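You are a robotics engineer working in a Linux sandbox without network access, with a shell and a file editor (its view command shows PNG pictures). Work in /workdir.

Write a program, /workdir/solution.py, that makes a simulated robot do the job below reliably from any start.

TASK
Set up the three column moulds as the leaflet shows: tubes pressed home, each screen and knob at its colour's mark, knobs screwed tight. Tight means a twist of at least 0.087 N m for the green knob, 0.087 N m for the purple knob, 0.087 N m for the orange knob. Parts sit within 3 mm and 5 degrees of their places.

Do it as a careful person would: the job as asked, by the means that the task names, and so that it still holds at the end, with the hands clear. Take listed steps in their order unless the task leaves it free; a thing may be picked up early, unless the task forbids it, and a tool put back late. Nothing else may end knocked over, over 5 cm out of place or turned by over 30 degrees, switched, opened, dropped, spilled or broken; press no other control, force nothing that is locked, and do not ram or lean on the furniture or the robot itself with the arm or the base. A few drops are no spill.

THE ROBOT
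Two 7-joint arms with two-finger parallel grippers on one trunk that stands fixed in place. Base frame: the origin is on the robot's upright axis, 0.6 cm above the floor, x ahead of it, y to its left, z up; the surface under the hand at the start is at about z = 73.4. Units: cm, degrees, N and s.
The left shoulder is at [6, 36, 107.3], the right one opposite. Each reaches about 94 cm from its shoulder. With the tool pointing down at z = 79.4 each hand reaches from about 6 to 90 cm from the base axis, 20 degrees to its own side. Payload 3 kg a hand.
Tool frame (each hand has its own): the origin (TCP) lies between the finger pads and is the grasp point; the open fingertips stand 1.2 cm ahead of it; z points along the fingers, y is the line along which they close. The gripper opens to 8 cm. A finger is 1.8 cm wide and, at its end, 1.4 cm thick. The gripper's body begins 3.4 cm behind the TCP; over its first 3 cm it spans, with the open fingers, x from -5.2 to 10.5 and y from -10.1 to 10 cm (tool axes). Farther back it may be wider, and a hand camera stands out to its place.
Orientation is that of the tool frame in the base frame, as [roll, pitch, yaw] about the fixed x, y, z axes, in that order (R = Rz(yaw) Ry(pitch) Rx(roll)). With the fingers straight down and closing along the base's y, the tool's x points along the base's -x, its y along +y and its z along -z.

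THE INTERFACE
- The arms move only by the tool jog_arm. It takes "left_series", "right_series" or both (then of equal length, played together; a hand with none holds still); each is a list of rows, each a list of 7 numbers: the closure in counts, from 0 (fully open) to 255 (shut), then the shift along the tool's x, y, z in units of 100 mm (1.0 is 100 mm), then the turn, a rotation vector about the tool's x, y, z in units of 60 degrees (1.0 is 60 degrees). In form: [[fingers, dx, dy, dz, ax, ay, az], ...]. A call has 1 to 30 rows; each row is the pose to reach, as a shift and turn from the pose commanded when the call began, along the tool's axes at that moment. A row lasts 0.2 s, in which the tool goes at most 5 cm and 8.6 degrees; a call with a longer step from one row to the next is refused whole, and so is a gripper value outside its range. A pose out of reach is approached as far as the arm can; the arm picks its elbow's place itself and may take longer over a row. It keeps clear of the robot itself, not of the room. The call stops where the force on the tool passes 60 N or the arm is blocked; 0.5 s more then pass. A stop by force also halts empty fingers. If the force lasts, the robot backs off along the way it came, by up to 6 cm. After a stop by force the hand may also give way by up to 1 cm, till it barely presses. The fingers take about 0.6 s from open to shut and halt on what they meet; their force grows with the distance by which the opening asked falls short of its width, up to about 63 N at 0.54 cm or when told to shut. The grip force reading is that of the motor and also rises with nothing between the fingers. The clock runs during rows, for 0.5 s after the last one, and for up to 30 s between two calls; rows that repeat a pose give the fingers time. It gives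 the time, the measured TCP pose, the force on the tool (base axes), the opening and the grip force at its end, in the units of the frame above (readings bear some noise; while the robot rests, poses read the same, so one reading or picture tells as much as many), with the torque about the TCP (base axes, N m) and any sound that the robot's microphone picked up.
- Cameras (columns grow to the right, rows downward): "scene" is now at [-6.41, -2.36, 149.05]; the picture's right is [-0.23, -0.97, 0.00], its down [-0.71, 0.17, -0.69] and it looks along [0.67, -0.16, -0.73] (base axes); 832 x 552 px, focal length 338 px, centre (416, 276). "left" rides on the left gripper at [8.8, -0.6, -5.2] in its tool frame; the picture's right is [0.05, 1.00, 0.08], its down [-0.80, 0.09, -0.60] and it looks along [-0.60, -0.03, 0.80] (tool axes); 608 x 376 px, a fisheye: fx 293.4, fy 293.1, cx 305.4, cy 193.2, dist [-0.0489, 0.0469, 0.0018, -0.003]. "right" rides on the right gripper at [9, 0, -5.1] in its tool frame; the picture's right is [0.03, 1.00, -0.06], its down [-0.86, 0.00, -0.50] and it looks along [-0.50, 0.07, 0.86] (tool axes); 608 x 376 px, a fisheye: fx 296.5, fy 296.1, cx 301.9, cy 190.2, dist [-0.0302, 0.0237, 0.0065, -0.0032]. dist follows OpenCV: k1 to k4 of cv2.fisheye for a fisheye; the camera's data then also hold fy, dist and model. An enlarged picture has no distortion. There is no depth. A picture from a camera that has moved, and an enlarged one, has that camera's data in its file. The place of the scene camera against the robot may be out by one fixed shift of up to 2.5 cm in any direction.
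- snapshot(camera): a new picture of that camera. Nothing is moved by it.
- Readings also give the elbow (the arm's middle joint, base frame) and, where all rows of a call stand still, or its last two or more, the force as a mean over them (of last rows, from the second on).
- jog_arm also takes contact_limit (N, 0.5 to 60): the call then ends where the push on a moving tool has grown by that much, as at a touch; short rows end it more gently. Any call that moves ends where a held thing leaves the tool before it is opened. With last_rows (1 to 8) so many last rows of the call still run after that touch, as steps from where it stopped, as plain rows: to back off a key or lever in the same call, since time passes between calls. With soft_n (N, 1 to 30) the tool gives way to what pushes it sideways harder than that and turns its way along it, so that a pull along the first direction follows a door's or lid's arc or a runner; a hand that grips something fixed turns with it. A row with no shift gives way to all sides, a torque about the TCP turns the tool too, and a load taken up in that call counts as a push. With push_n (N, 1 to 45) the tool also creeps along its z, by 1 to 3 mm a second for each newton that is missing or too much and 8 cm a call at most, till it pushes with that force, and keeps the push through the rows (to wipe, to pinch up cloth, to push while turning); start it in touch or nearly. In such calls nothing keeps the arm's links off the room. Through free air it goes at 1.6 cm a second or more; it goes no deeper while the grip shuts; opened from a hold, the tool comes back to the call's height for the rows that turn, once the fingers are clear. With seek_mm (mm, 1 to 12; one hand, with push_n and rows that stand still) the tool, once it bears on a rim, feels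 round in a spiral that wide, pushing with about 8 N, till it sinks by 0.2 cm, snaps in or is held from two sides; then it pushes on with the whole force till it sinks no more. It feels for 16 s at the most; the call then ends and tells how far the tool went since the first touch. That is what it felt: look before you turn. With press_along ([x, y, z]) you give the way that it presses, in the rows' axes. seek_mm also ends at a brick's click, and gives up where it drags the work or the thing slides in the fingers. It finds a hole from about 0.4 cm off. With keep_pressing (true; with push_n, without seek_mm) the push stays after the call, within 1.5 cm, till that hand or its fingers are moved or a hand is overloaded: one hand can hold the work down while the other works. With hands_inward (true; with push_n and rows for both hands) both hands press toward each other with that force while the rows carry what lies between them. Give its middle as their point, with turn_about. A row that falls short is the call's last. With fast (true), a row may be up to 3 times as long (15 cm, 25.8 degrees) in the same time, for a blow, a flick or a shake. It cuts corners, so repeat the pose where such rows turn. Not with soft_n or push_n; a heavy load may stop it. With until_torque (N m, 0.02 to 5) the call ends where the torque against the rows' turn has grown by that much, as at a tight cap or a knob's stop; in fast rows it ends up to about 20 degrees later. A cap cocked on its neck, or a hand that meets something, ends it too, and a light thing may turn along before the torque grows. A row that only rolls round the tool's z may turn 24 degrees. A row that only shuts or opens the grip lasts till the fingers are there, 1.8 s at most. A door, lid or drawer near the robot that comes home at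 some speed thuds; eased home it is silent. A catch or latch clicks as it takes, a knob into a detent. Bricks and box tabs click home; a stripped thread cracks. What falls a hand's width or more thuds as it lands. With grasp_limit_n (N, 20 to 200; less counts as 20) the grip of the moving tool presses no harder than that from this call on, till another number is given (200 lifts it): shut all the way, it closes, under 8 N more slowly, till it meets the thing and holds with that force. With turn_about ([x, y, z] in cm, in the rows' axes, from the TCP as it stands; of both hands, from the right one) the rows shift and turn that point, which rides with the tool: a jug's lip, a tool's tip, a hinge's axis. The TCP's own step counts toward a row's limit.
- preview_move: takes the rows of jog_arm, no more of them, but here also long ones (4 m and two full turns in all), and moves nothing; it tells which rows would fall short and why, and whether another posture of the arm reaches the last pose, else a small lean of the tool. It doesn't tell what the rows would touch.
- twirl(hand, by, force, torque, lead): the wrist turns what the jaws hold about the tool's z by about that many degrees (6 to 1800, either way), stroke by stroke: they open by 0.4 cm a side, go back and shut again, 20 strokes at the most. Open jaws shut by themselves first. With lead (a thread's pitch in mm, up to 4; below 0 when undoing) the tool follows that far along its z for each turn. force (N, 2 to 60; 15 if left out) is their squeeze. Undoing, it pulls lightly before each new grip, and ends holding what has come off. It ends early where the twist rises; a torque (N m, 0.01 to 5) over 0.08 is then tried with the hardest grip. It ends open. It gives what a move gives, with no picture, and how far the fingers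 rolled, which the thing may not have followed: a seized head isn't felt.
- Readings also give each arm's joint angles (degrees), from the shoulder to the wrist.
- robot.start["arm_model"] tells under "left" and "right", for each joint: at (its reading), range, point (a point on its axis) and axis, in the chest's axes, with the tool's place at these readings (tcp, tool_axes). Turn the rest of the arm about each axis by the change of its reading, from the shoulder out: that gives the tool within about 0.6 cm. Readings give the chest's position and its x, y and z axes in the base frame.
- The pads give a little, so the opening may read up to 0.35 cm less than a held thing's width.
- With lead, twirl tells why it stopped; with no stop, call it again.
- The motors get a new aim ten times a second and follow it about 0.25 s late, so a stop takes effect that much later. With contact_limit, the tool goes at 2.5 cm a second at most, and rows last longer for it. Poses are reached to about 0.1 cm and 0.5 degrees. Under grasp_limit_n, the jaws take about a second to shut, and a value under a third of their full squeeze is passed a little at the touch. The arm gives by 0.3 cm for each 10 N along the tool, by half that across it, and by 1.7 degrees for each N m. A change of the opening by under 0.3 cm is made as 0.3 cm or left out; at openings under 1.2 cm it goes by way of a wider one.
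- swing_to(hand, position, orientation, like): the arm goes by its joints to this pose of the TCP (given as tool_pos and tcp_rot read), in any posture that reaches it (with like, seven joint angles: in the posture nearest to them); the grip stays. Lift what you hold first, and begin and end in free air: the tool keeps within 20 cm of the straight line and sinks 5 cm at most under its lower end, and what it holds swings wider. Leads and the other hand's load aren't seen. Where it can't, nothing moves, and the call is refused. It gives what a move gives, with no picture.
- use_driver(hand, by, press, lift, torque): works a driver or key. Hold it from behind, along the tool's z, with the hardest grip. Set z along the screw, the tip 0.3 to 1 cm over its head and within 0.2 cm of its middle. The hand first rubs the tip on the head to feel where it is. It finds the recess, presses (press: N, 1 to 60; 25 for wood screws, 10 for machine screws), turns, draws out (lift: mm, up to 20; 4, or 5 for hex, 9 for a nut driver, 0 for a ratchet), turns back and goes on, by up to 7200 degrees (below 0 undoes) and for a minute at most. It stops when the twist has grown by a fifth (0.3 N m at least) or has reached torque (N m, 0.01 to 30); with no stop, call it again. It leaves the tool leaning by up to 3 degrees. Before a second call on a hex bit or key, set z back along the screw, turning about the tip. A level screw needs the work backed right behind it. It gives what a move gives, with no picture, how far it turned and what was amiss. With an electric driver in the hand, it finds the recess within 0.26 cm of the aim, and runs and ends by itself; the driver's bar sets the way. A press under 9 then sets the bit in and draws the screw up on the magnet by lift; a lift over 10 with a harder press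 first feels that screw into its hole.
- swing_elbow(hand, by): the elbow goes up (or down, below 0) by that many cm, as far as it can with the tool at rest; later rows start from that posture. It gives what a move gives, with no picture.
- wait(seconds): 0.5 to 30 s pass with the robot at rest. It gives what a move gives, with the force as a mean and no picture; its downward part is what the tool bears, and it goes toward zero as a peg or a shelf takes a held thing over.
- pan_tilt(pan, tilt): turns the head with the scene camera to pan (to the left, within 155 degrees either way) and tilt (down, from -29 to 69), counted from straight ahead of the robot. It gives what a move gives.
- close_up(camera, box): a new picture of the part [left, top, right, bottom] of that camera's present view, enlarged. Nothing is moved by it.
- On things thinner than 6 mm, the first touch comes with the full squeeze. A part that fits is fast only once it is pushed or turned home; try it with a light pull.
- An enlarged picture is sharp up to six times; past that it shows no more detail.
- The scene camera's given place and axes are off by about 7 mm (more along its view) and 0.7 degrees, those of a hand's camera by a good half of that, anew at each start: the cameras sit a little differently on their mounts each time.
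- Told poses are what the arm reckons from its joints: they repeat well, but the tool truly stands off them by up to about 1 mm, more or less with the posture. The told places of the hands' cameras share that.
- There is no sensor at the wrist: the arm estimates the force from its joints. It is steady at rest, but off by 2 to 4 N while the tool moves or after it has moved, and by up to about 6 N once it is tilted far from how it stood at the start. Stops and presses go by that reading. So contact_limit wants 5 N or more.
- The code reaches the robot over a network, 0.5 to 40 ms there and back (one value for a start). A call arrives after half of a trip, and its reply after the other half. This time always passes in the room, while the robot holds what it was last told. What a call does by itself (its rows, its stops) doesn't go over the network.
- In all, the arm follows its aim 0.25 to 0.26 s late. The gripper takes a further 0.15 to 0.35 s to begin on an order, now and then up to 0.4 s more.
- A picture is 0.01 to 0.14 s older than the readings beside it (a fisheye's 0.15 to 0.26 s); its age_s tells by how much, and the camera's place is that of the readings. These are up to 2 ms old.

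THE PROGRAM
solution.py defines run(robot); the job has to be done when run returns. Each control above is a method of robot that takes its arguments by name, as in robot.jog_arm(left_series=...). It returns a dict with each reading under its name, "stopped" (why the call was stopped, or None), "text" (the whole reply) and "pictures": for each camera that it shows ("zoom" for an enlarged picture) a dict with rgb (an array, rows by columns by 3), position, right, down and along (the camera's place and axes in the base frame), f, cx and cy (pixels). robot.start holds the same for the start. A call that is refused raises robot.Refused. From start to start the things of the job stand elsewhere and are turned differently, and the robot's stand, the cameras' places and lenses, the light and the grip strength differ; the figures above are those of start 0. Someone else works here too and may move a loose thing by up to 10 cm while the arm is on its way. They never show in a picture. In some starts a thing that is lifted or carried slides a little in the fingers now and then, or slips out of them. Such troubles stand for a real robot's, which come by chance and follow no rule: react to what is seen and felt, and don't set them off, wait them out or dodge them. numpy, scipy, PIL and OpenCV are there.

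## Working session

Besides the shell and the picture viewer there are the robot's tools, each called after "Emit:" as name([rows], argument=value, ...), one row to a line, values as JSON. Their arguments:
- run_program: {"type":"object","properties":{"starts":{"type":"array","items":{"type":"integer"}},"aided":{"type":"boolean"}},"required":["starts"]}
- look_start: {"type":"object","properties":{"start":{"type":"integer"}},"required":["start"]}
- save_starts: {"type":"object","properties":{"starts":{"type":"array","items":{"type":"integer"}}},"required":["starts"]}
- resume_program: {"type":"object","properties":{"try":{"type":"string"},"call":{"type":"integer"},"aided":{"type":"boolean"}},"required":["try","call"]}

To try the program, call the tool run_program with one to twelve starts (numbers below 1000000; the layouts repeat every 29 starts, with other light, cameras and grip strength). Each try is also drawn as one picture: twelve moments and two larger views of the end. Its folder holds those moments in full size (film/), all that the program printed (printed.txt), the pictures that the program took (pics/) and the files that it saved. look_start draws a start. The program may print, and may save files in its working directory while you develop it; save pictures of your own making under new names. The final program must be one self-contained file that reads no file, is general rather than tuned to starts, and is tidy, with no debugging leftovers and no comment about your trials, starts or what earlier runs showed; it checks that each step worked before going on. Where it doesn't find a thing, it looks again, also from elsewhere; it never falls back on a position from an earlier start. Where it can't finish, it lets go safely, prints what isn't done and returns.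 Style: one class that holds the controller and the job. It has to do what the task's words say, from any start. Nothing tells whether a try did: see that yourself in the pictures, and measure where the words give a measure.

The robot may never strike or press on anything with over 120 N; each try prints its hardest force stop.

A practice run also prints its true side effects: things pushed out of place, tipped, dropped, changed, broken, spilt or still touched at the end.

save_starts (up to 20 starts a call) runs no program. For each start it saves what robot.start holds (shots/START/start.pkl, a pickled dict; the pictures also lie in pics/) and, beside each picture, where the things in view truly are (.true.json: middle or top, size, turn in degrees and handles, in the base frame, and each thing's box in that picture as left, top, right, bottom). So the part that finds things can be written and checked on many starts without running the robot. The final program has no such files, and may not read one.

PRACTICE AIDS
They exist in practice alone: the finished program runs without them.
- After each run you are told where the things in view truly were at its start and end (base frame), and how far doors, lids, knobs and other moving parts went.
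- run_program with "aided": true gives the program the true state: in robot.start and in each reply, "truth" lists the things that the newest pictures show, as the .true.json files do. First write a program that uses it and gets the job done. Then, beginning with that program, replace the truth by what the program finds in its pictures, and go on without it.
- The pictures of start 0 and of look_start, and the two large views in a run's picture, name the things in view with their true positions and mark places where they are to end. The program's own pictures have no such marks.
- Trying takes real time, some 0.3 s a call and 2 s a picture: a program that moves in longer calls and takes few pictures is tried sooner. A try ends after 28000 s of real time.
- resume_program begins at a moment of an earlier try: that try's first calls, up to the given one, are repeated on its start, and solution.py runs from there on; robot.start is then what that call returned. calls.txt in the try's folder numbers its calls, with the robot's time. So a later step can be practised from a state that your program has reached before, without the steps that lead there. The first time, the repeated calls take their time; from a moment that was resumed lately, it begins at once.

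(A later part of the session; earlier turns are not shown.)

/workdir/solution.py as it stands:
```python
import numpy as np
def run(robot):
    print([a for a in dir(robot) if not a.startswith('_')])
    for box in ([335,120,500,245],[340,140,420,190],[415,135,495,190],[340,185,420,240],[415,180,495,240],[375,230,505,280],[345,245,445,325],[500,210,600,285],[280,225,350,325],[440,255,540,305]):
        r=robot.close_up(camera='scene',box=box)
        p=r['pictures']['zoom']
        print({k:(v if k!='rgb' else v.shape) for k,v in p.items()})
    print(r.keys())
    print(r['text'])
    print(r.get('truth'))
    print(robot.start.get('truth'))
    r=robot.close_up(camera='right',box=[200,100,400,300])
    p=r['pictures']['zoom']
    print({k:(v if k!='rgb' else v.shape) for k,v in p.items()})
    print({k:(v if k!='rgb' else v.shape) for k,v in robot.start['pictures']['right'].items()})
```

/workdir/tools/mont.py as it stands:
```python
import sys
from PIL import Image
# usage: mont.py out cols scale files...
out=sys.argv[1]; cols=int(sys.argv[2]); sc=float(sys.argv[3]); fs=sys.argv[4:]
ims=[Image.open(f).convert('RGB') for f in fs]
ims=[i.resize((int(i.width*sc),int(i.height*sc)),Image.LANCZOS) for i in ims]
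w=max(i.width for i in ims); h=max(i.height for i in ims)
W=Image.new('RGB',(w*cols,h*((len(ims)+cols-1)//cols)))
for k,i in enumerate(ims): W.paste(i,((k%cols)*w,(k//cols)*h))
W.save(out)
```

View /tmp/a.png

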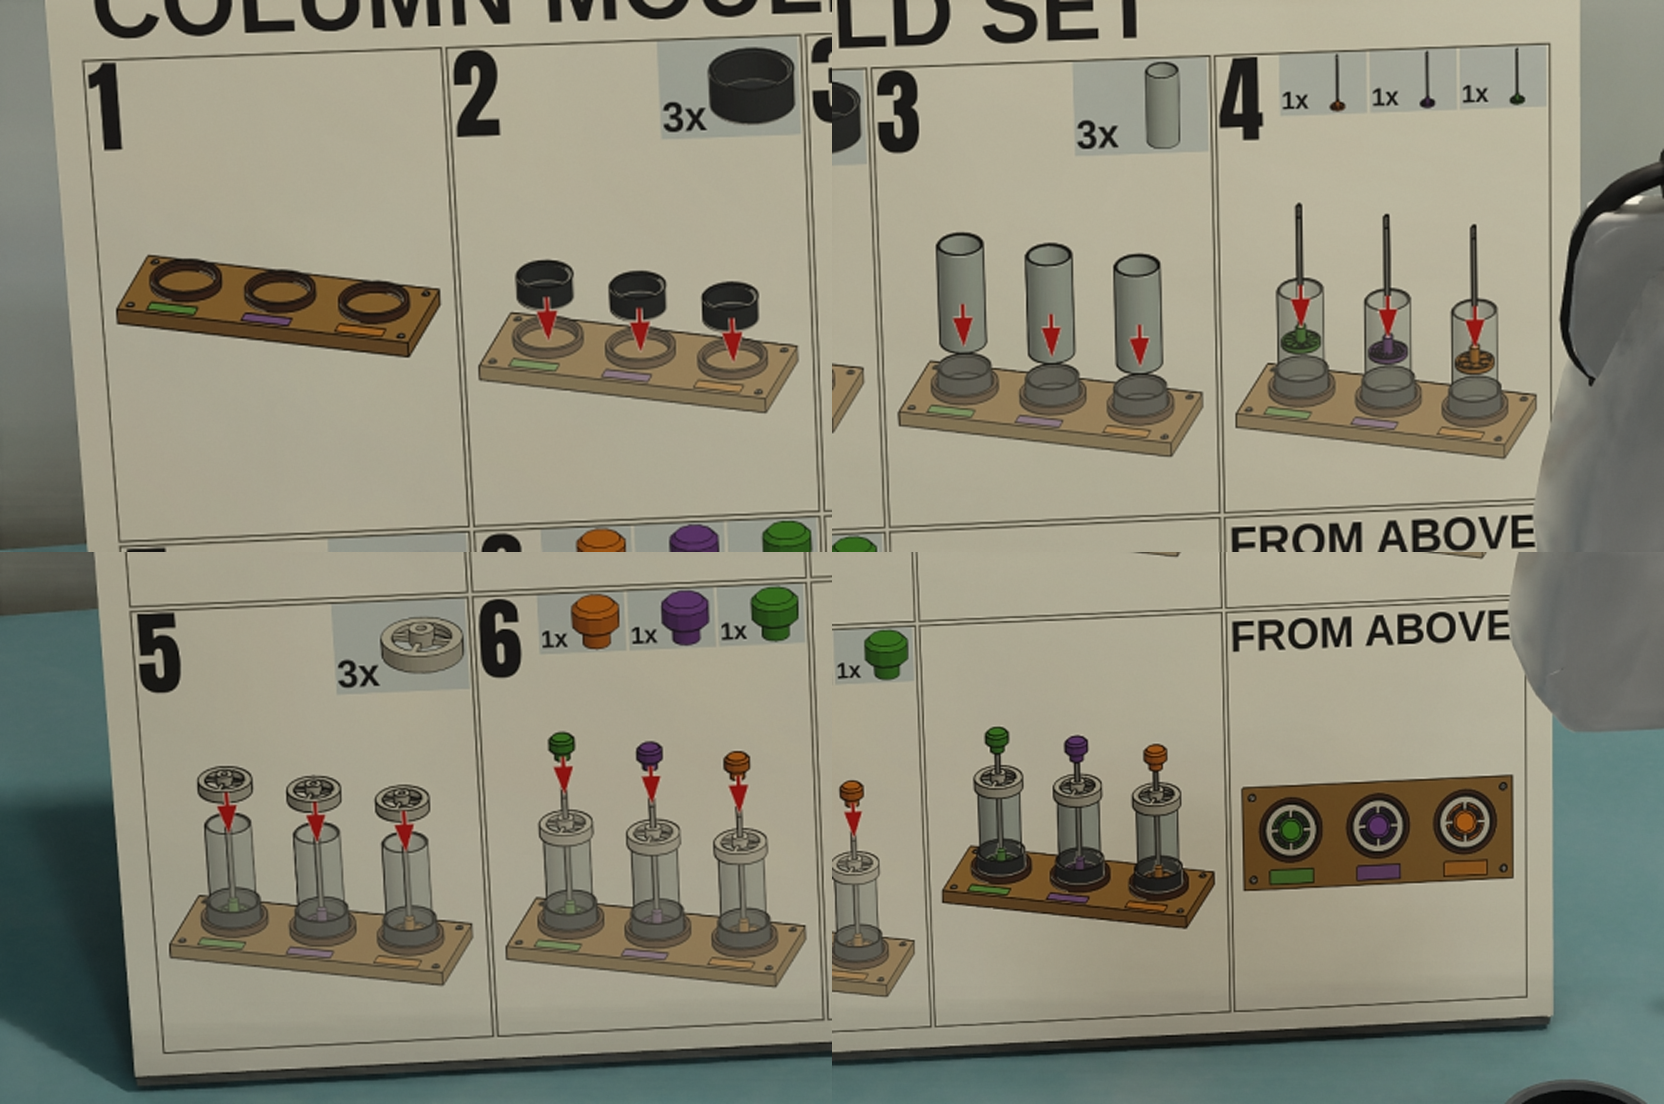

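View /tmp/b.png

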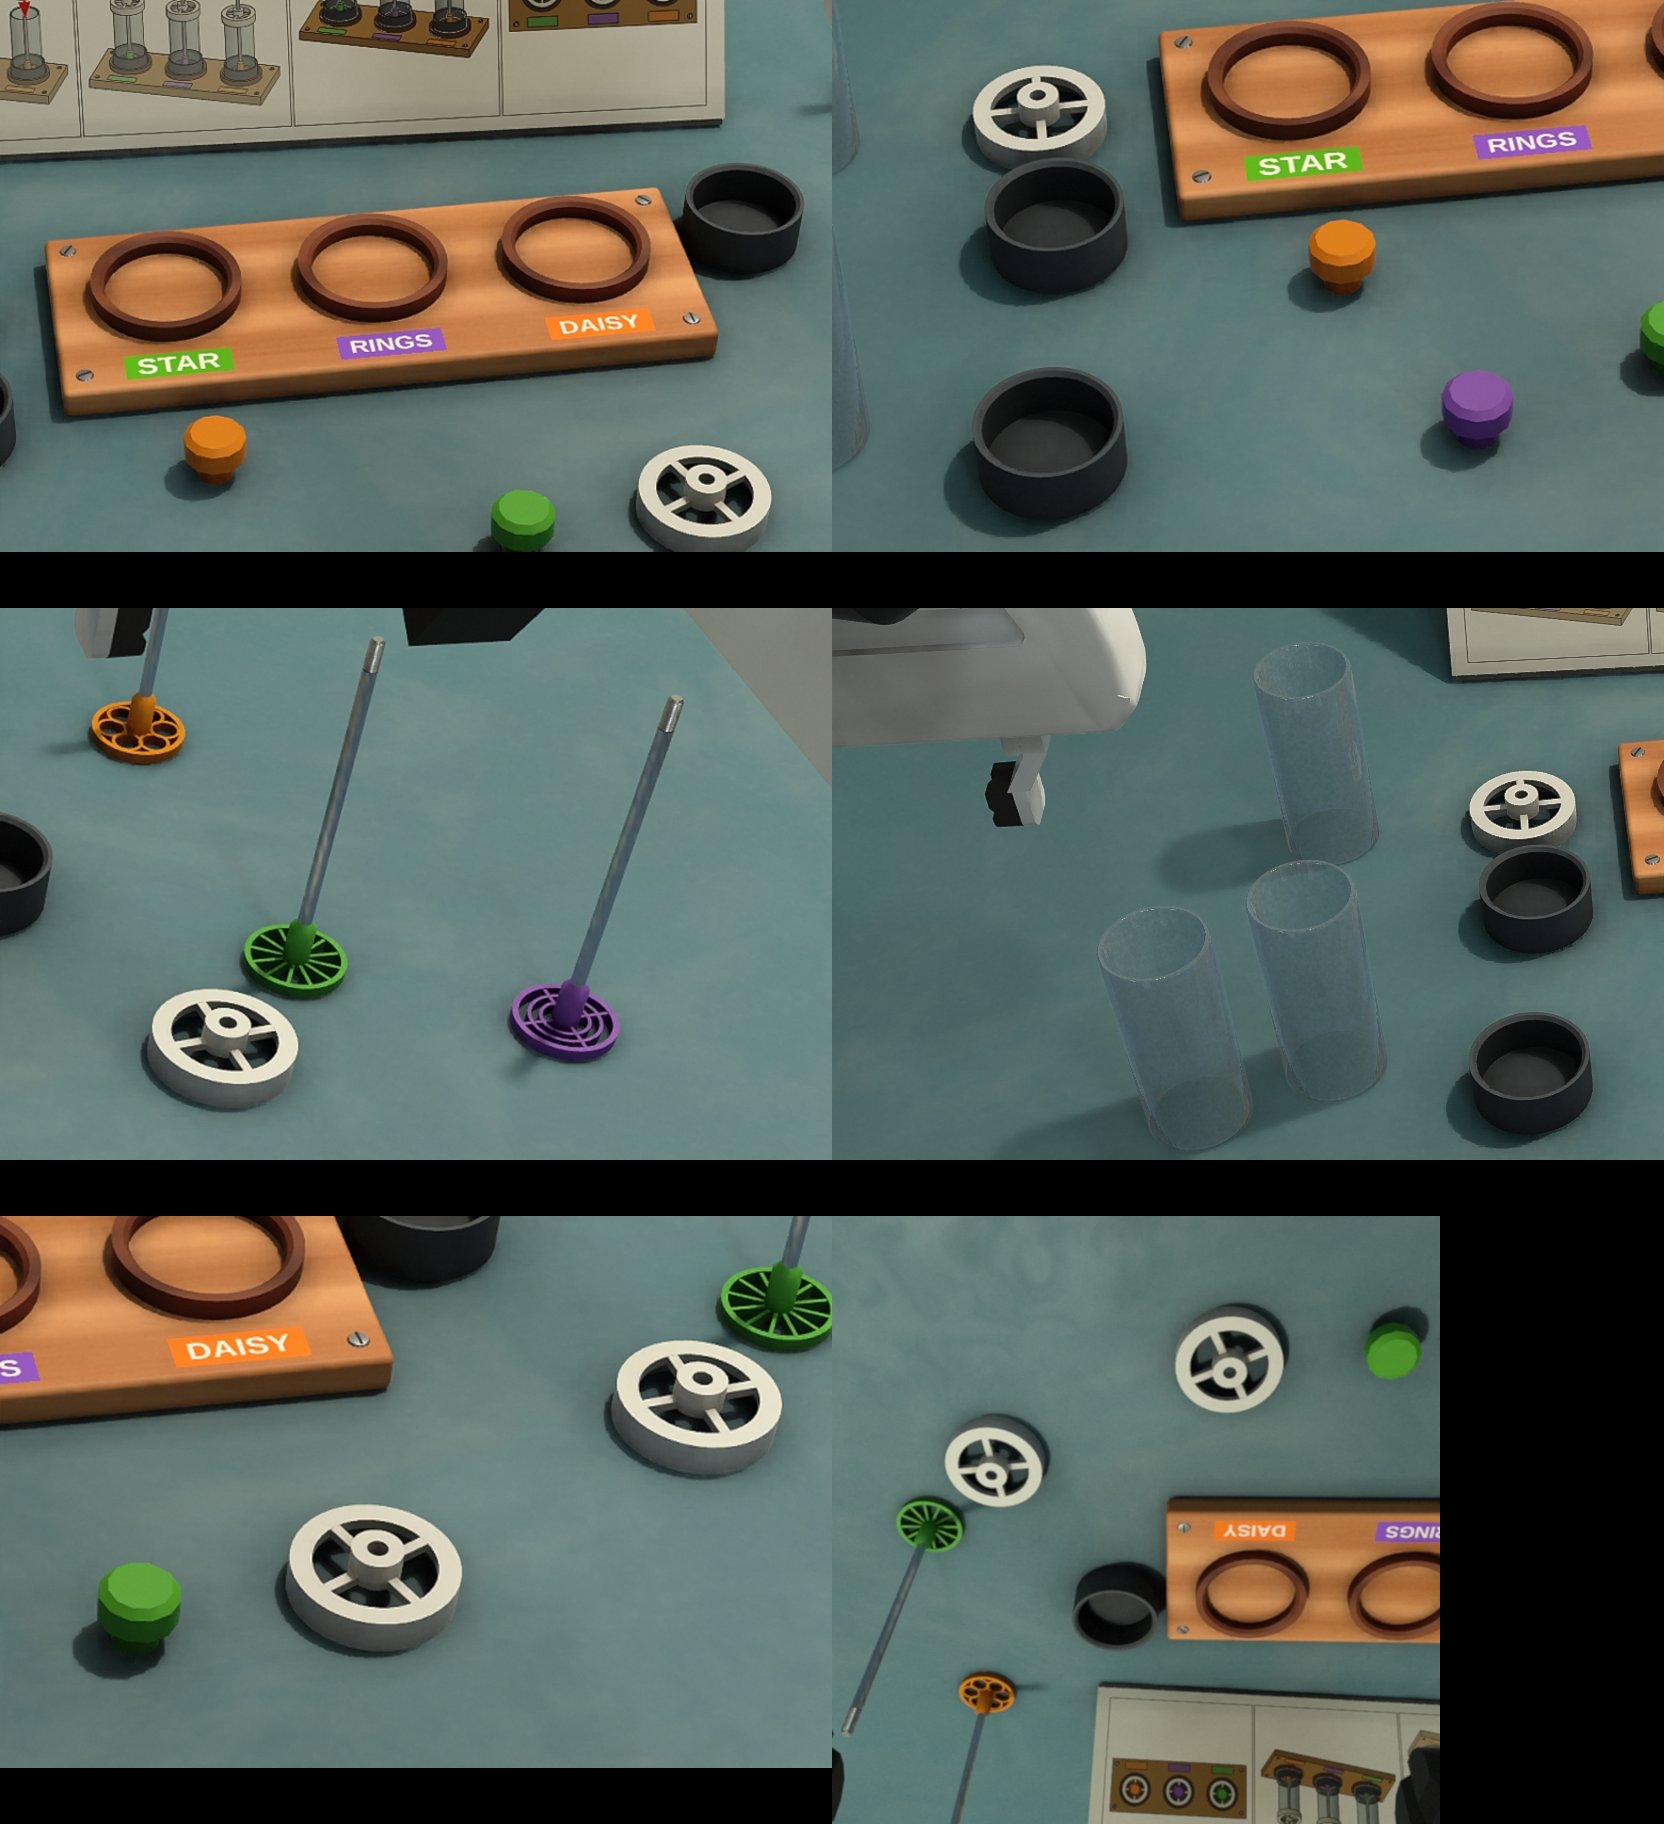

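```bash
cd /workdir; cat > tools/stats.py <<'EOF'
import json,pickle,numpy as np
import cv2
def truth(s):
    out=[]
    for c in ('scene','right','left'):
        for t in json.load(open(f'/workdir/shots/{s}/pics/000_{c}.true.json'))['things']:
            if not any(o['name']==t['name'] and o['centre']==t['centre'] for o in out): out.append(t)
    return out
if __name__=='__main__':
    W=np.full((4*300,5*400,3),255,np.uint8)
    for s in range(20):
        T=truth(s); d=pickle.load(open(f'shots/{s}/start.pkl','rb'))
        sz={}
        for t in T: sz.setdefault(t['name'].split()[-1],[]).append(tuple(t['size'][1:]))
        print(s,len(T),'z',T[0]['foot_top_z'][0],{k:(len(v),set(v)) for k,v in sz.items() if k!='divider'},max(t['tilt'] for t in T))
        ox,oy=(s%5)*400,(s//5)*300
        P=lambda x,y:(int(ox+160-y*3.3),int(oy+300-(x-35)*3.6))
        cv2.rectangle(W,(ox,oy),(ox+399,oy+299),(0,0,0),1);cv2.putText(W,str(s),(ox+5,oy+20),0,0.6,(0,0,0))
        for t in T:
            n=t['name']
            if 'divider' in n: continue
            col=(0,160,0) if 'green' in n else (200,0,160) if 'purple' in n else (0,140,255) if 'orange' in n else (0,0,0) if 'cup' in n else (255,180,0) if 'tube' in n else (150,150,150) if 'guide' in n else (0,0,255)
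            cv2.circle(W,P(*t['centre'][:2]),int(t['size'][0]/2*3.4),col,2 if 'screen' in n else -1)
        for sy in (36,-36):
            sub=W[oy:oy+300,ox:ox+400]
            c=P(6,sy)
            cv2.ellipse(sub,(c[0]-ox,c[1]-oy),(int(80*3.3),int(80*3.6)),0,0,360,(200,200,200),1)
    cv2.imwrite('/tmp/lay.png',W)
EOF
python3 tools/stats.py
```

```text
0 16 z 73.4 {'cup': (3, {(5.8, 2.6)}), 'screen': (3, {(4.3, 16.6)}), 'guide': (3, {(5.8, 2.0)}), 'tube': (3, {(5.0, 11.6)}), 'knob': (3, {(2.8, 2.5)})} 0
1 16 z 73.8 {'cup': (3, {(5.4, 2.4)}), 'screen': (3, {(4.0, 15.4)}), 'guide': (3, {(5.4, 1.9)}), 'tube': (3, {(4.7, 10.7)}), 'knob': (3, {(2.6, 2.3)})} 0
2 15 z 73.1 {'cup': (3, {(5.9, 2.6)}), 'screen': (3, {(4.3, 16.7)}), 'guide': (3, {(5.9, 2.0)}), 'tube': (3, {(5.1, 11.6)}), 'knob': (3, {(2.8, 2.5)})} 0
3 15 z 74.1 {'cup': (3, {(5.5, 2.4)}), 'screen': (3, {(4.0, 15.5)}), 'guide': (3, {(5.5, 1.9)}), 'tube': (3, {(4.7, 10.8)}), 'knob': (3, {(2.6, 2.4)})} 0
4 15 z 74.4 {'cup': (3, {(5.8, 2.6)}), 'screen': (3, {(4.3, 16.6)}), 'guide': (3, {(5.8, 2.0)}), 'tube': (3, {(5.0, 11.6)}), 'knob': (3, {(2.8, 2.5)})} 0
5 15 z 74.4 {'cup': (3, {(6.0, 2.7)}), 'screen': (3, {(4.4, 17.2)}), 'guide': (3, {(6.0, 2.1)}), 'tube': (3, {(5.2, 12.0)}), 'knob': (3, {(2.9, 2.6)})} 0
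6 16 z 74.7 {'cup': (3, {(5.4, 2.4)}), 'screen': (3, {(3.9, 15.3)}), 'guide': (3, {(5.4, 1.9)}), 'tube': (3, {(4.6, 10.7)}), 'knob': (3, {(2.6, 2.3)}), 'leaflet': (1, {(20.5, 28.2)})} 0
7 16 z 74.3 {'cup': (3, {(5.7, 2.6)}), 'screen': (3, {(4.2, 16.3)}), 'guide': (3, {(5.7, 2.0)}), 'tube': (3, {(5.0, 11.4)}), 'knob': (3, {(2.8, 2.5)})} 0
8 15 z 74.6 {'cup': (3, {(5.9, 2.6)}), 'screen': (3, {(4.3, 16.7)}), 'guide': (3, {(5.9, 2.0)}), 'tube': (3, {(5.0, 11.6)}), 'knob': (3, {(2.8, 2.5)})} 0
9 16 z 73.4 {'cup': (3, {(5.8, 2.6)}), 'screen': (3, {(4.3, 16.6)}), 'guide': (3, {(5.8, 2.0)}), 'tube': (3, {(5.0, 11.6)}), 'knob': (3, {(2.8, 2.5)})} 0
10 16 z 74.0 {'cup': (3, {(5.9, 2.7)}), 'screen': (3, {(4.3, 16.8)}), 'guide': (3, {(5.9, 2.0)}), 'tube': (3, {(5.1, 11.7)}), 'knob': (3, {(2.9, 2.6)})} 0
11 16 z 73.8 {'cup': (3, {(5.7, 2.6)}), 'screen': (3, {(4.2, 16.2)}), 'guide': (3, {(5.7, 2.0)}), 'tube': (3, {(4.9, 11.3)}), 'knob': (3, {(2.8, 2.5)})} 0
12 15 z 74.2 {'cup': (3, {(5.4, 2.4)}), 'screen': (3, {(3.9, 15.2)}), 'guide': (3, {(5.4, 1.8)}), 'tube': (3, {(4.6, 10.6)}), 'knob': (3, {(2.6, 2.3)})} 0
13 15 z 74.0 {'cup': (3, {(5.6, 2.5)}), 'screen': (3, {(4.1, 15.9)}), 'guide': (3, {(5.6, 1.9)}), 'tube': (3, {(4.8, 11.1)}), 'knob': (3, {(2.7, 2.4)})} 0
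14 15 z 74.0 {'cup': (3, {(5.5, 2.4)}), 'screen': (3, {(4.0, 15.5)}), 'guide': (3, {(5.5, 1.9)}), 'tube': (3, {(4.7, 10.8)}), 'knob': (3, {(2.6, 2.4)})} 0
15 15 z 74.8 {'cup': (3, {(5.4, 2.4)}), 'screen': (3, {(4.0, 15.4)}), 'guide': (3, {(5.4, 1.9)}), 'tube': (3, {(4.7, 10.8)}), 'knob': (3, {(2.6, 2.3)})} 0
16 15 z 73.0 {'cup': (3, {(5.9, 2.6)}), 'screen': (3, {(4.3, 16.7)}), 'guide': (3, {(5.9, 2.0)}), 'tube': (3, {(5.0, 11.6)}), 'knob': (3, {(2.8, 2.5)})} 0
17 15 z 73.9 {'cup': (3, {(6.0, 2.7)}), 'screen': (3, {(4.4, 16.9)}), 'guide': (3, {(6.0, 2.1)}), 'tube': (3, {(5.1, 11.8)}), 'knob': (3, {(2.9, 2.6)})} 0
18 15 z 73.2 {'cup': (3, {(6.0, 2.7)}), 'screen': (3, {(4.4, 17.1)}), 'guide': (3, {(6.0, 2.1)}), 'tube': (3, {(5.2, 11.9)}), 'knob': (3, {(2.9, 2.6)})} 0
19 15 z 74.0 {'cup': (3, {(5.4, 2.4)}), 'screen': (3, {(4.0, 15.5)}), 'guide': (3, {(5.4, 1.9)}), 'tube': (3, {(4.7, 10.8)}), 'knob': (3, {(2.6, 2.3)})} 0
```

View /tmp/lay.png

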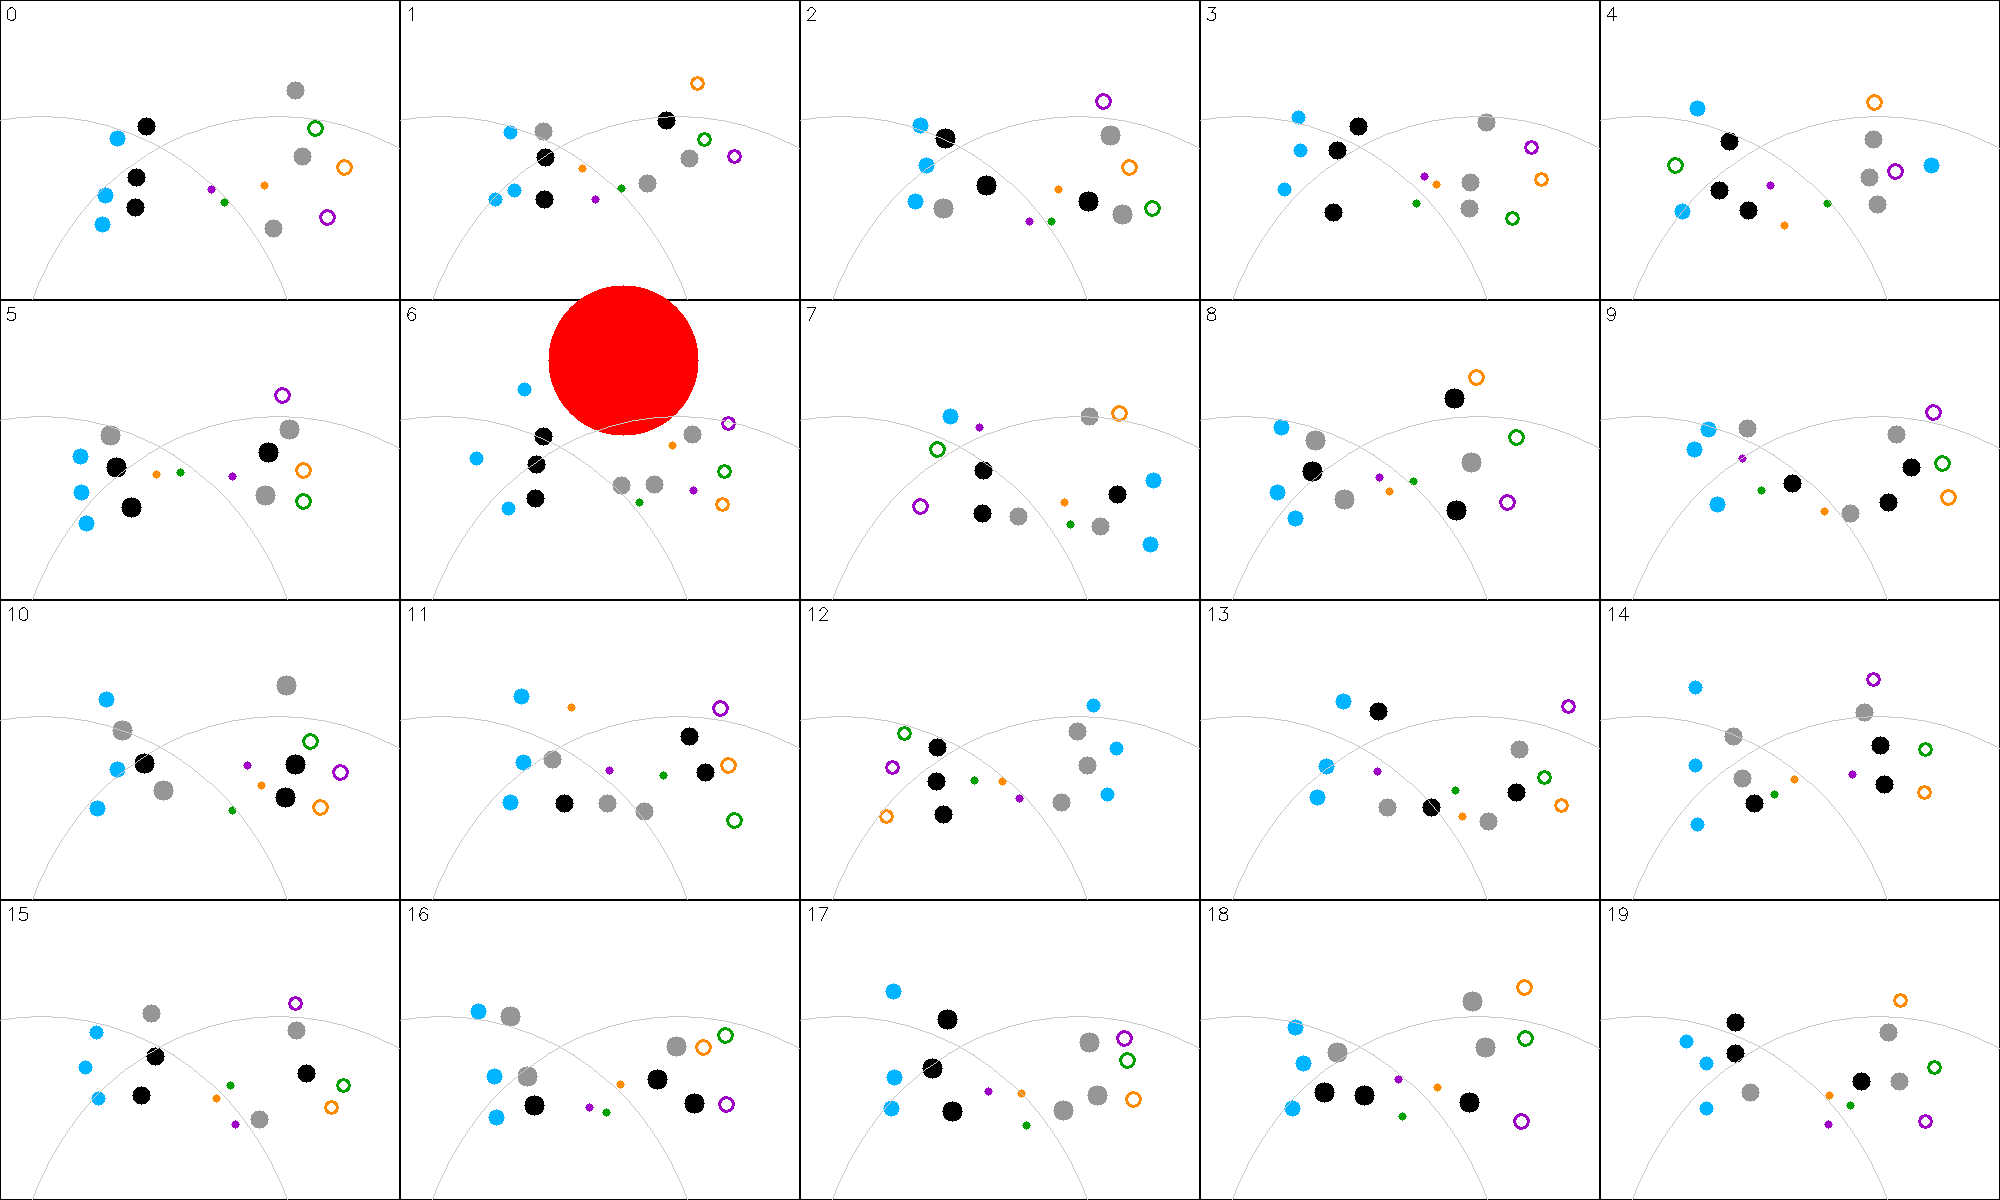

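```bash
cd /workdir; mkdir -p dev; cat > dev/base.py <<'EOF'
import time, pickle
import numpy as np, cv2
from scipy.spatial.transform import Rotation as Rot
np.set_printoptions(precision=3,suppress=True,linewidth=150)
def pose(p,yaw=0.,tilt=0.,flip=False):
    """yaw: heading of the lean (deg); tilt: fingers lean that way; flip: camera on the far side"""
    R=Rot.from_euler('z',yaw,degrees=True)*Rot.from_euler('y',180-tilt,degrees=True)
    if flip: R=R*Rot.from_euler('z',180,degrees=True)
    T=np.eye(4);T[:3,:3]=R.as_matrix();T[:3,3]=p;return T
class Dev:
    def __init__(s,robot):
        s.r=robot;s.st=dict(robot.start);s.grip={'left':0,'right':0};s.t0=time.time()
    def upd(s,r):
        s.st.update(r);return r
    def T(s,h):
        T=np.eye(4);T[:3,:3]=Rot.from_euler('xyz',s.st[h+'_tcp_rot'],degrees=True).as_matrix();T[:3,3]=s.st[h+'_tool_pos'];return T
    def show(s,h,tag=''):
        st=s.st
        extra=[l for l in st['text'].split('\n') if not l.startswith(('left_','right_','chest','head','t:'))]
        print(f"[{st['t']:.1f}|{time.time()-s.t0:.0f}] {tag}",st[h+'_tool_pos'],st[h+'_tcp_rot'],'F',st[h+'_ft_force'],'M',st[h+'_wrist_torque'],'gap',st[h+'_finger_gap'],st[h+'_grip_force'],'q',st[h+'_joint angles'],st['stopped'],extra)
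    def jog(s,h,rows,**kw):
        return s.upd(s.r.jog_arm(**{h+'_series':[[float(x) for x in r] for r in rows]},**kw))
    def rows(s,h,G,step=4.,astep=8.):
        D=np.linalg.inv(s.T(h))@G
        rv=np.degrees(Rot.from_matrix(D[:3,:3]).as_rotvec());d=D[:3,3]
        n=int(max(1,np.ceil(np.linalg.norm(d)/step),np.ceil(np.linalg.norm(rv)/astep)))
        return [[s.grip[h],*(d*k/n/10),*(rv*k/n/60)] for k in range(1,n+1)]
    def move(s,h,G,step=4.,astep=8.,**kw):
        while True:
            rows=s.rows(h,G,step,astep)
            r=s.jog(h,rows[:30],**kw)
            if len(rows)<=30 or r['stopped']: return r
    def shift(s,h,d,**kw):
        G=s.T(h);G[:3,3]+=d;return s.move(h,G,**kw)
    def fingers(s,h,gap,n=1,**kw):
        s.grip[h]=int(round(np.clip(255*(1-gap/8),0,255)))
        return s.jog(h,[[s.grip[h],0,0,0,0,0,0]]*n,**kw)
    def swing(s,h,G,like=None):
        kw={} if like is None else {'like':[float(x) for x in like]}
        return s.upd(s.r.swing_to(hand=h,position=[float(x) for x in G[:3,3]],orientation=[float(x) for x in Rot.from_matrix(G[:3,:3]).as_euler('xyz',degrees=True)],**kw))
    def snap(s,c): return s.r.snapshot(camera=c)['pictures'][c]
    def zoom(s,c,box): return s.r.close_up(camera=c,box=[int(round(b)) for b in box])['pictures']['zoom']
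EOF
cat > dev/e1.py <<'EOF'
def run(robot):
    d=Dev(robot)
    r=d.move('right',pose([50,-15,115]));d.show('right','mv');print(list(r['pictures']),r['text'])
    d.move('left',pose([45,45,110]));d.show('left','mv')
    for pan in (-110,-50,50,110):
        r=d.upd(robot.pan_tilt(pan=pan,tilt=35));print(list(r['pictures']));d.show('left')
    r=d.upd(robot.pan_tilt(pan=-13,tilt=20))
    q=robot.preview_move(right_series=[[0,-5,0,0,0,0,0]]);print(q)
    # hand seen from its side
    d.swing('right',pose([55,-5,140],yaw=80,tilt=80,flip=True));d.show('right','swing')
    d.snap('scene');d.zoom('scene',[300,140,560,313])
    d.swing('right',pose([55,-15,125],yaw=-13,tilt=20));d.show('right','swing')
    d.zoom('scene',[300,150,540,310])
    G=d.T('right');G[:3,:3]=G[:3,:3]@Rot.from_euler('z',-90,degrees=True).as_matrix()
    d.move('right',G);d.show('right','roll')
    d.zoom('scene',[300,150,540,310])
    d.zoom('scene',[350,210,490,303])
    d.snap('right')
    d.fingers('right',0);d.show('right','shut')
    d.snap('right')
EOF
cat dev/base.py dev/e1.py > solution.py
```

```text
(no output)
```

Emit:
run_program(starts=[1], aided=true)

```text
start 1: the program ran to its end; ended at 24 s after 19 calls; force stops 0; side effects: none; picture: runs/003_start1/film.png
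truly, at the start (base frame, cm): end cup middle [62.9, 4.6, 75.0], turned -106.0 degrees; green screen middle [79.5, -43.7, 81.5], turned -117.0 degrees; centring guide middle [67.4, -26.6, 74.7], turned -63.0 degrees; end cup middle [85.0, -32.3, 75.0], turned -96.0 degrees; purple screen middle [75.0, -52.9, 81.5], turned -85.0 degrees; centring guide middle [74.4, -39.2, 74.7], turned -81.0 degrees; end cup middle [74.5, 4.4, 75.0], turned -90.0 degrees; orange screen middle [95.2, -41.7, 81.5], turned -39.0 degrees; centring guide middle [81.8, 5.1, 74.7], turned -86.0 degrees; clear tube middle [62.9, 19.6, 79.2], turned -73.0 degrees; green knob middle [66.0, -18.7, 75.0], turned -113.0 degrees; clear tube middle [65.3, 13.7, 79.2], turned -98.0 degrees; purple knob middle [63.0, -10.9, 75.0], turned -69.0 degrees; clear tube middle [81.6, 14.9, 79.2], turned -124.0 degrees; orange knob middle [71.6, -6.7, 75.0], turned -129.0 degrees; cross divider middle [66.2, 60.7, 76.2], turned -87.0 degrees
truly, at the end (base frame, cm): end cup middle [62.9, 4.6, 75.0], turned -106.0 degrees; green screen middle [79.5, -43.7, 81.5], turned -117.0 degrees; centring guide middle [67.4, -26.6, 74.7], turned -63.0 degrees; end cup middle [85.0, -32.3, 75.0], turned -96.0 degrees; purple screen middle [75.0, -52.9, 81.5], turned -85.0 degrees; centring guide middle [74.4, -39.2, 74.7], turned -81.0 degrees; end cup middle [74.5, 4.4, 75.0], turned -90.0 degrees; orange screen middle [95.2, -41.7, 81.5], turned -39.0 degrees; centring guide middle [81.8, 5.1, 74.7], turned -86.0 degrees; clear tube middle [62.9, 19.6, 79.2], turned -73.0 degrees; green knob middle [66.0, -18.7, 75.0], turned -113.0 degrees; clear tube middle [65.3, 13.7, 79.2], turned -98.0 degrees; purple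 knob middle [63.0, -10.9, 75.0], turned -69.0 degrees; clear tube middle [81.6, 14.9, 79.2], turned -124.0 degrees; orange knob middle [71.6, -6.7, 75.0], turned -129.0 degrees; cross divider middle [66.2, 60.7, 76.2], turned -87.0 degrees
 'yaw': -96.0, 'tilt': 0, 'foot_top_z': [73.8, 76.2]}, {'name': 'purple screen', 'centre': [75.0, -52.9, 81.5], 'size': [4.0, 4.0, 15.4], 'yaw': -85.0, 'tilt': 0, 'foot_top_z': [73.8, 89.2]}, {'name': 'centring guide', 'centre': [74.4, -39.2, 74.7], 'size': [5.4, 5.4, 1.9], 'yaw': -81.0, 'tilt': 0, 'foot_top_z': [73.8, 75.7]}, {'name': 'end cup', 'centre': [74.5, 4.4, 75.0], 'size': [5.4, 5.4, 2.4], 'yaw': -90.0, 'tilt': 0, 'foot_top_z': [73.8, 76.2]}, {'name': 'orange screen', 'centre': [95.2, -41.7, 81.5], 'size': [4.0, 4.0, 15.4], 'yaw': -39.0, 'tilt': 0, 'foot_top_z': [73.8, 89.2]}, {'name': 'centring guide', 'centre': [81.8, 5.1, 74.7], 'size': [5.4, 5.4, 1.9], 'yaw': -86.0, 'tilt': 0, 'foot_top_z': [73.8, 75.7]}, {'name': 'clear tube', 'centre': [62.9, 19.6, 79.2], 'size': [4.7, 4.7, 10.7], 'yaw': -73.0, 'tilt': 0, 'foot_top_z': [73.8, 84.6]}, {'name': 'green knob', 'centre': [66.0, -18.7, 75.0], 'size': [2.6, 2.6, 2.3], 'yaw': -113.0, 'tilt': 0, 'foot_top_z': [73.8, 76.1]}, {'name': 'clear tube', 'centre': [65.3, 13.7, 79.2], 'size': [4.7, 4.7, 10.7], 'yaw': -98.0, 'tilt': 0, 'foot_top_z': [73.8, 84.6]}, {'name': 'purple knob', 'centre': [63.0, -10.9, 75.0], 'size': [2.6, 2.6, 2.3], 'yaw': -69.0, 'tilt': 0, 'foot_top_z': [73.8, 76.1]}, {'name': 'clear tube', 'centre': [81.6, 14.9, 79.2], 'size': [4.7, 4.7, 10.7], 'yaw': -124.0, 'tilt': 0, 'foot_top_z': [73.8, 84.6]}, {'name': 'orange knob', 'centre': [71.6, -6.7, 75.0], 'size': [2.6, 2.6, 2.3], 'yaw': -129.0, 'tilt': 0, 'foot_top_z': [73.8, 76.1]}, {'name': 'cross divider', 'centre':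 [66.2, 60.7, 76.2], 'size': [11.5, 0.3, 3.9], 'yaw': -87.0, 'tilt': 0, 'foot_top_z': [74.3, 78.2]}], 'pictures': {}}
[16.4|10] swing [55.03, -5.04, 139.99] [-179.3, -80.1, 79.1] F [0.2, -4.1, 0.9] M [-0.05, 0.45, 0.12] gap 8.0 0.0 q [27.9, -15.3, -7.6, 111.6, 80.4, 58.4, 88.5] None []
[19.1|13] swing [55.0, -15.07, 124.99] [180.0, 20.0, 167.0] F [-0.4, 2.1, 0.3] M [-0.13, 0.15, -0.01] gap 8.0 0.0 q [-35.4, -26.2, 51.1, 113.4, 11.6, 65.9, 25.7] None []
[22.1|15] roll [55.05, -15.01, 125.01] [-160.0, -0.1, -102.9] F [-0.1, 2.6, -1.5] M [-0.15, 0.08, -0.03] gap 8.0 0.1 q [-17.5, -19.2, 38.1, 113.4, 0.8, 65.0, -56.6] None ["right joints allow a turn about the tool's z of: [210.0, -160.0]"]
[23.7|19] shut [55.06, -15.0, 125.01] [-160.0, 0.0, -103.0] F [-0.1, 2.1, -1.9] M [-0.12, 0.07, -0.01] gap 0.0 26.2 q [-17.5, -19.2, 38.1, 113.4, 0.8, 65.0, -56.4] None ["right joints allow a turn about the tool's z of: [210.0, -160.0]"]
```

```bash
cd /workdir; R=runs/003_start1; cut -c1-420 $R/printed.txt | grep -v '^left_\|^right_\|^chest' | head -20; ls $R/pics | grep png | tr '\n' ' '
```

```text
[1.6|1] mv [49.97, -14.98, 115.01] [-179.9, 0.1, 179.9] F [-1.1, -0.2, -1.7] M [0.04, 0.08, 0.03] gap 8.0 0.0 q [13.0, -13.4, 11.5, 121.4, 2.6, 71.7, 23.5] None ["right joints allow a turn about the tool's z of: [100.0, -240.0]"]
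[] t: 1.6
right joints allow a turn about the tool's z of: [100.0, -240.0]
head pan, tilt: [-5.6, 42.5]
[3.5|2] mv [44.92, 45.05, 109.98] [-179.9, 0.1, 179.9] F [-1.0, -0.8, 0.9] M [0.01, -0.2, -0.13] gap 8.0 0.2 q [-3.2, -27.8, -9.0, 142.0, -4.4, 65.5, -9.4] None ["left joints allow a turn about the tool's z of: [250.0, -190.0]"]
[]
[5.7|3]  [44.97, 45.03, 109.97] [-180.0, 0.0, 180.0] F [-1.1, -0.7, 1.2] M [0.02, -0.19, -0.11] gap 8.0 0.1 q [-3.2, -27.6, -8.8, 141.9, -4.5, 65.6, -9.2] None []
[]
[7.5|4]  [44.97, 45.03, 109.97] [-180.0, 0.0, 180.0] F [-1.0, -0.6, 1.1] M [0.02, -0.18, -0.11] gap 8.0 0.0 q [-3.2, -27.6, -8.8, 141.9, -4.5, 65.6, -9.2] None []
[]
[9.7|6]  [44.97, 45.03, 109.97] [-180.0, 0.0, 180.0] F [-1.2, -0.6, 1.2] M [0.02, -0.2, -0.11] gap 8.0 0.1 q [-3.2, -27.6, -8.8, 141.9, -4.5, 65.6, -9.2] None []
[]
[11.4|7]  [44.97, 45.03, 109.97] [-180.0, 0.0, 180.0] F [-1.2, -0.7, 1.1] M [0.03, -0.19, -0.11] gap 8.0 0.1 q [-3.2, -27.6, -8.8, 141.9, -4.5, 65.6, -9.2] None []
{'stopped': None, 'text': 'right hand would fall short: row 1 (row 1: the arm is stretched; short by 22.1 cm and 0.0 degrees; no clear posture reaches the last pose from here)', 'right hand would fall short': 'row 1 (row 1: the arm is stretched; short by 22.1 cm and 0.0 degrees; no clear posture reaches the last pose from here)', 'truth': [{'name': 'end cup', 'centre': [62.9, 4.6, 75.0], 'size': [5.4, 5.4, 2.4], 'yaw
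[16.4|10] swing [55.03, -5.04, 139.99] [-179.3, -80.1, 79.1] F [0.2, -4.1, 0.9] M [-0.05, 0.45, 0.12] gap 8.0 0.0 q [27.9, -15.3, -7.6, 111.6, 80.4, 58.4, 88.5] None []
[19.1|13] swing [55.0, -15.07, 124.99] [180.0, 20.0, 167.0] F [-0.4, 2.1, 0.3] M [-0.13, 0.15, -0.01] gap 8.0 0.0 q [-35.4, -26.2, 51.1, 113.4, 11.6, 65.9, 25.7] None []
[22.1|15] roll [55.05, -15.01, 125.01] [-160.0, -0.1, -102.9] F [-0.1, 2.6, -1.5] M [-0.15, 0.08, -0.03] gap 8.0 0.1 q [-17.5, -19.2, 38.1, 113.4, 0.8, 65.0, -56.6] None ["right joints allow a turn about the tool's z of: [210.0, -160.0]"]
[23.7|19] shut [55.06, -15.0, 125.01] [-160.0, 0.0, -103.0] F [-0.1, 2.1, -1.9] M [-0.12, 0.07, -0.01] gap 0.0 26.2 q [-17.5, -19.2, 38.1, 113.4, 0.8, 65.0, -56.4] None ["right joints allow a turn about the tool's z of: [210.0, -160.0]"]
000_left.png 000_right.png 000_scene.png 013_scene.png 014_zoom.png 016_zoom.png 019_zoom.png 020_zoom.png 021_right.png 023_right.png 
```

```bash
cd /workdir; P=runs/003_start1/pics; python3 tools/mont.py /tmp/a.png 2 0.9 $P/014_zoom.png $P/016_zoom.png $P/019_zoom.png $P/020_zoom.png $P/021_right.png $P/023_right.png; cat $P/014_zoom.json
```

```text
{"position": [-4.29, -2.82, 154.45], "right": [-0.2265, -0.974, 0.0], "down": [-0.3322, 0.0772, -0.9401], "along": [0.9156, -0.2129, -0.341], "f": 1267.7, "cx": 371.3, "cy": 433.9, "age_s": 0.032}
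```

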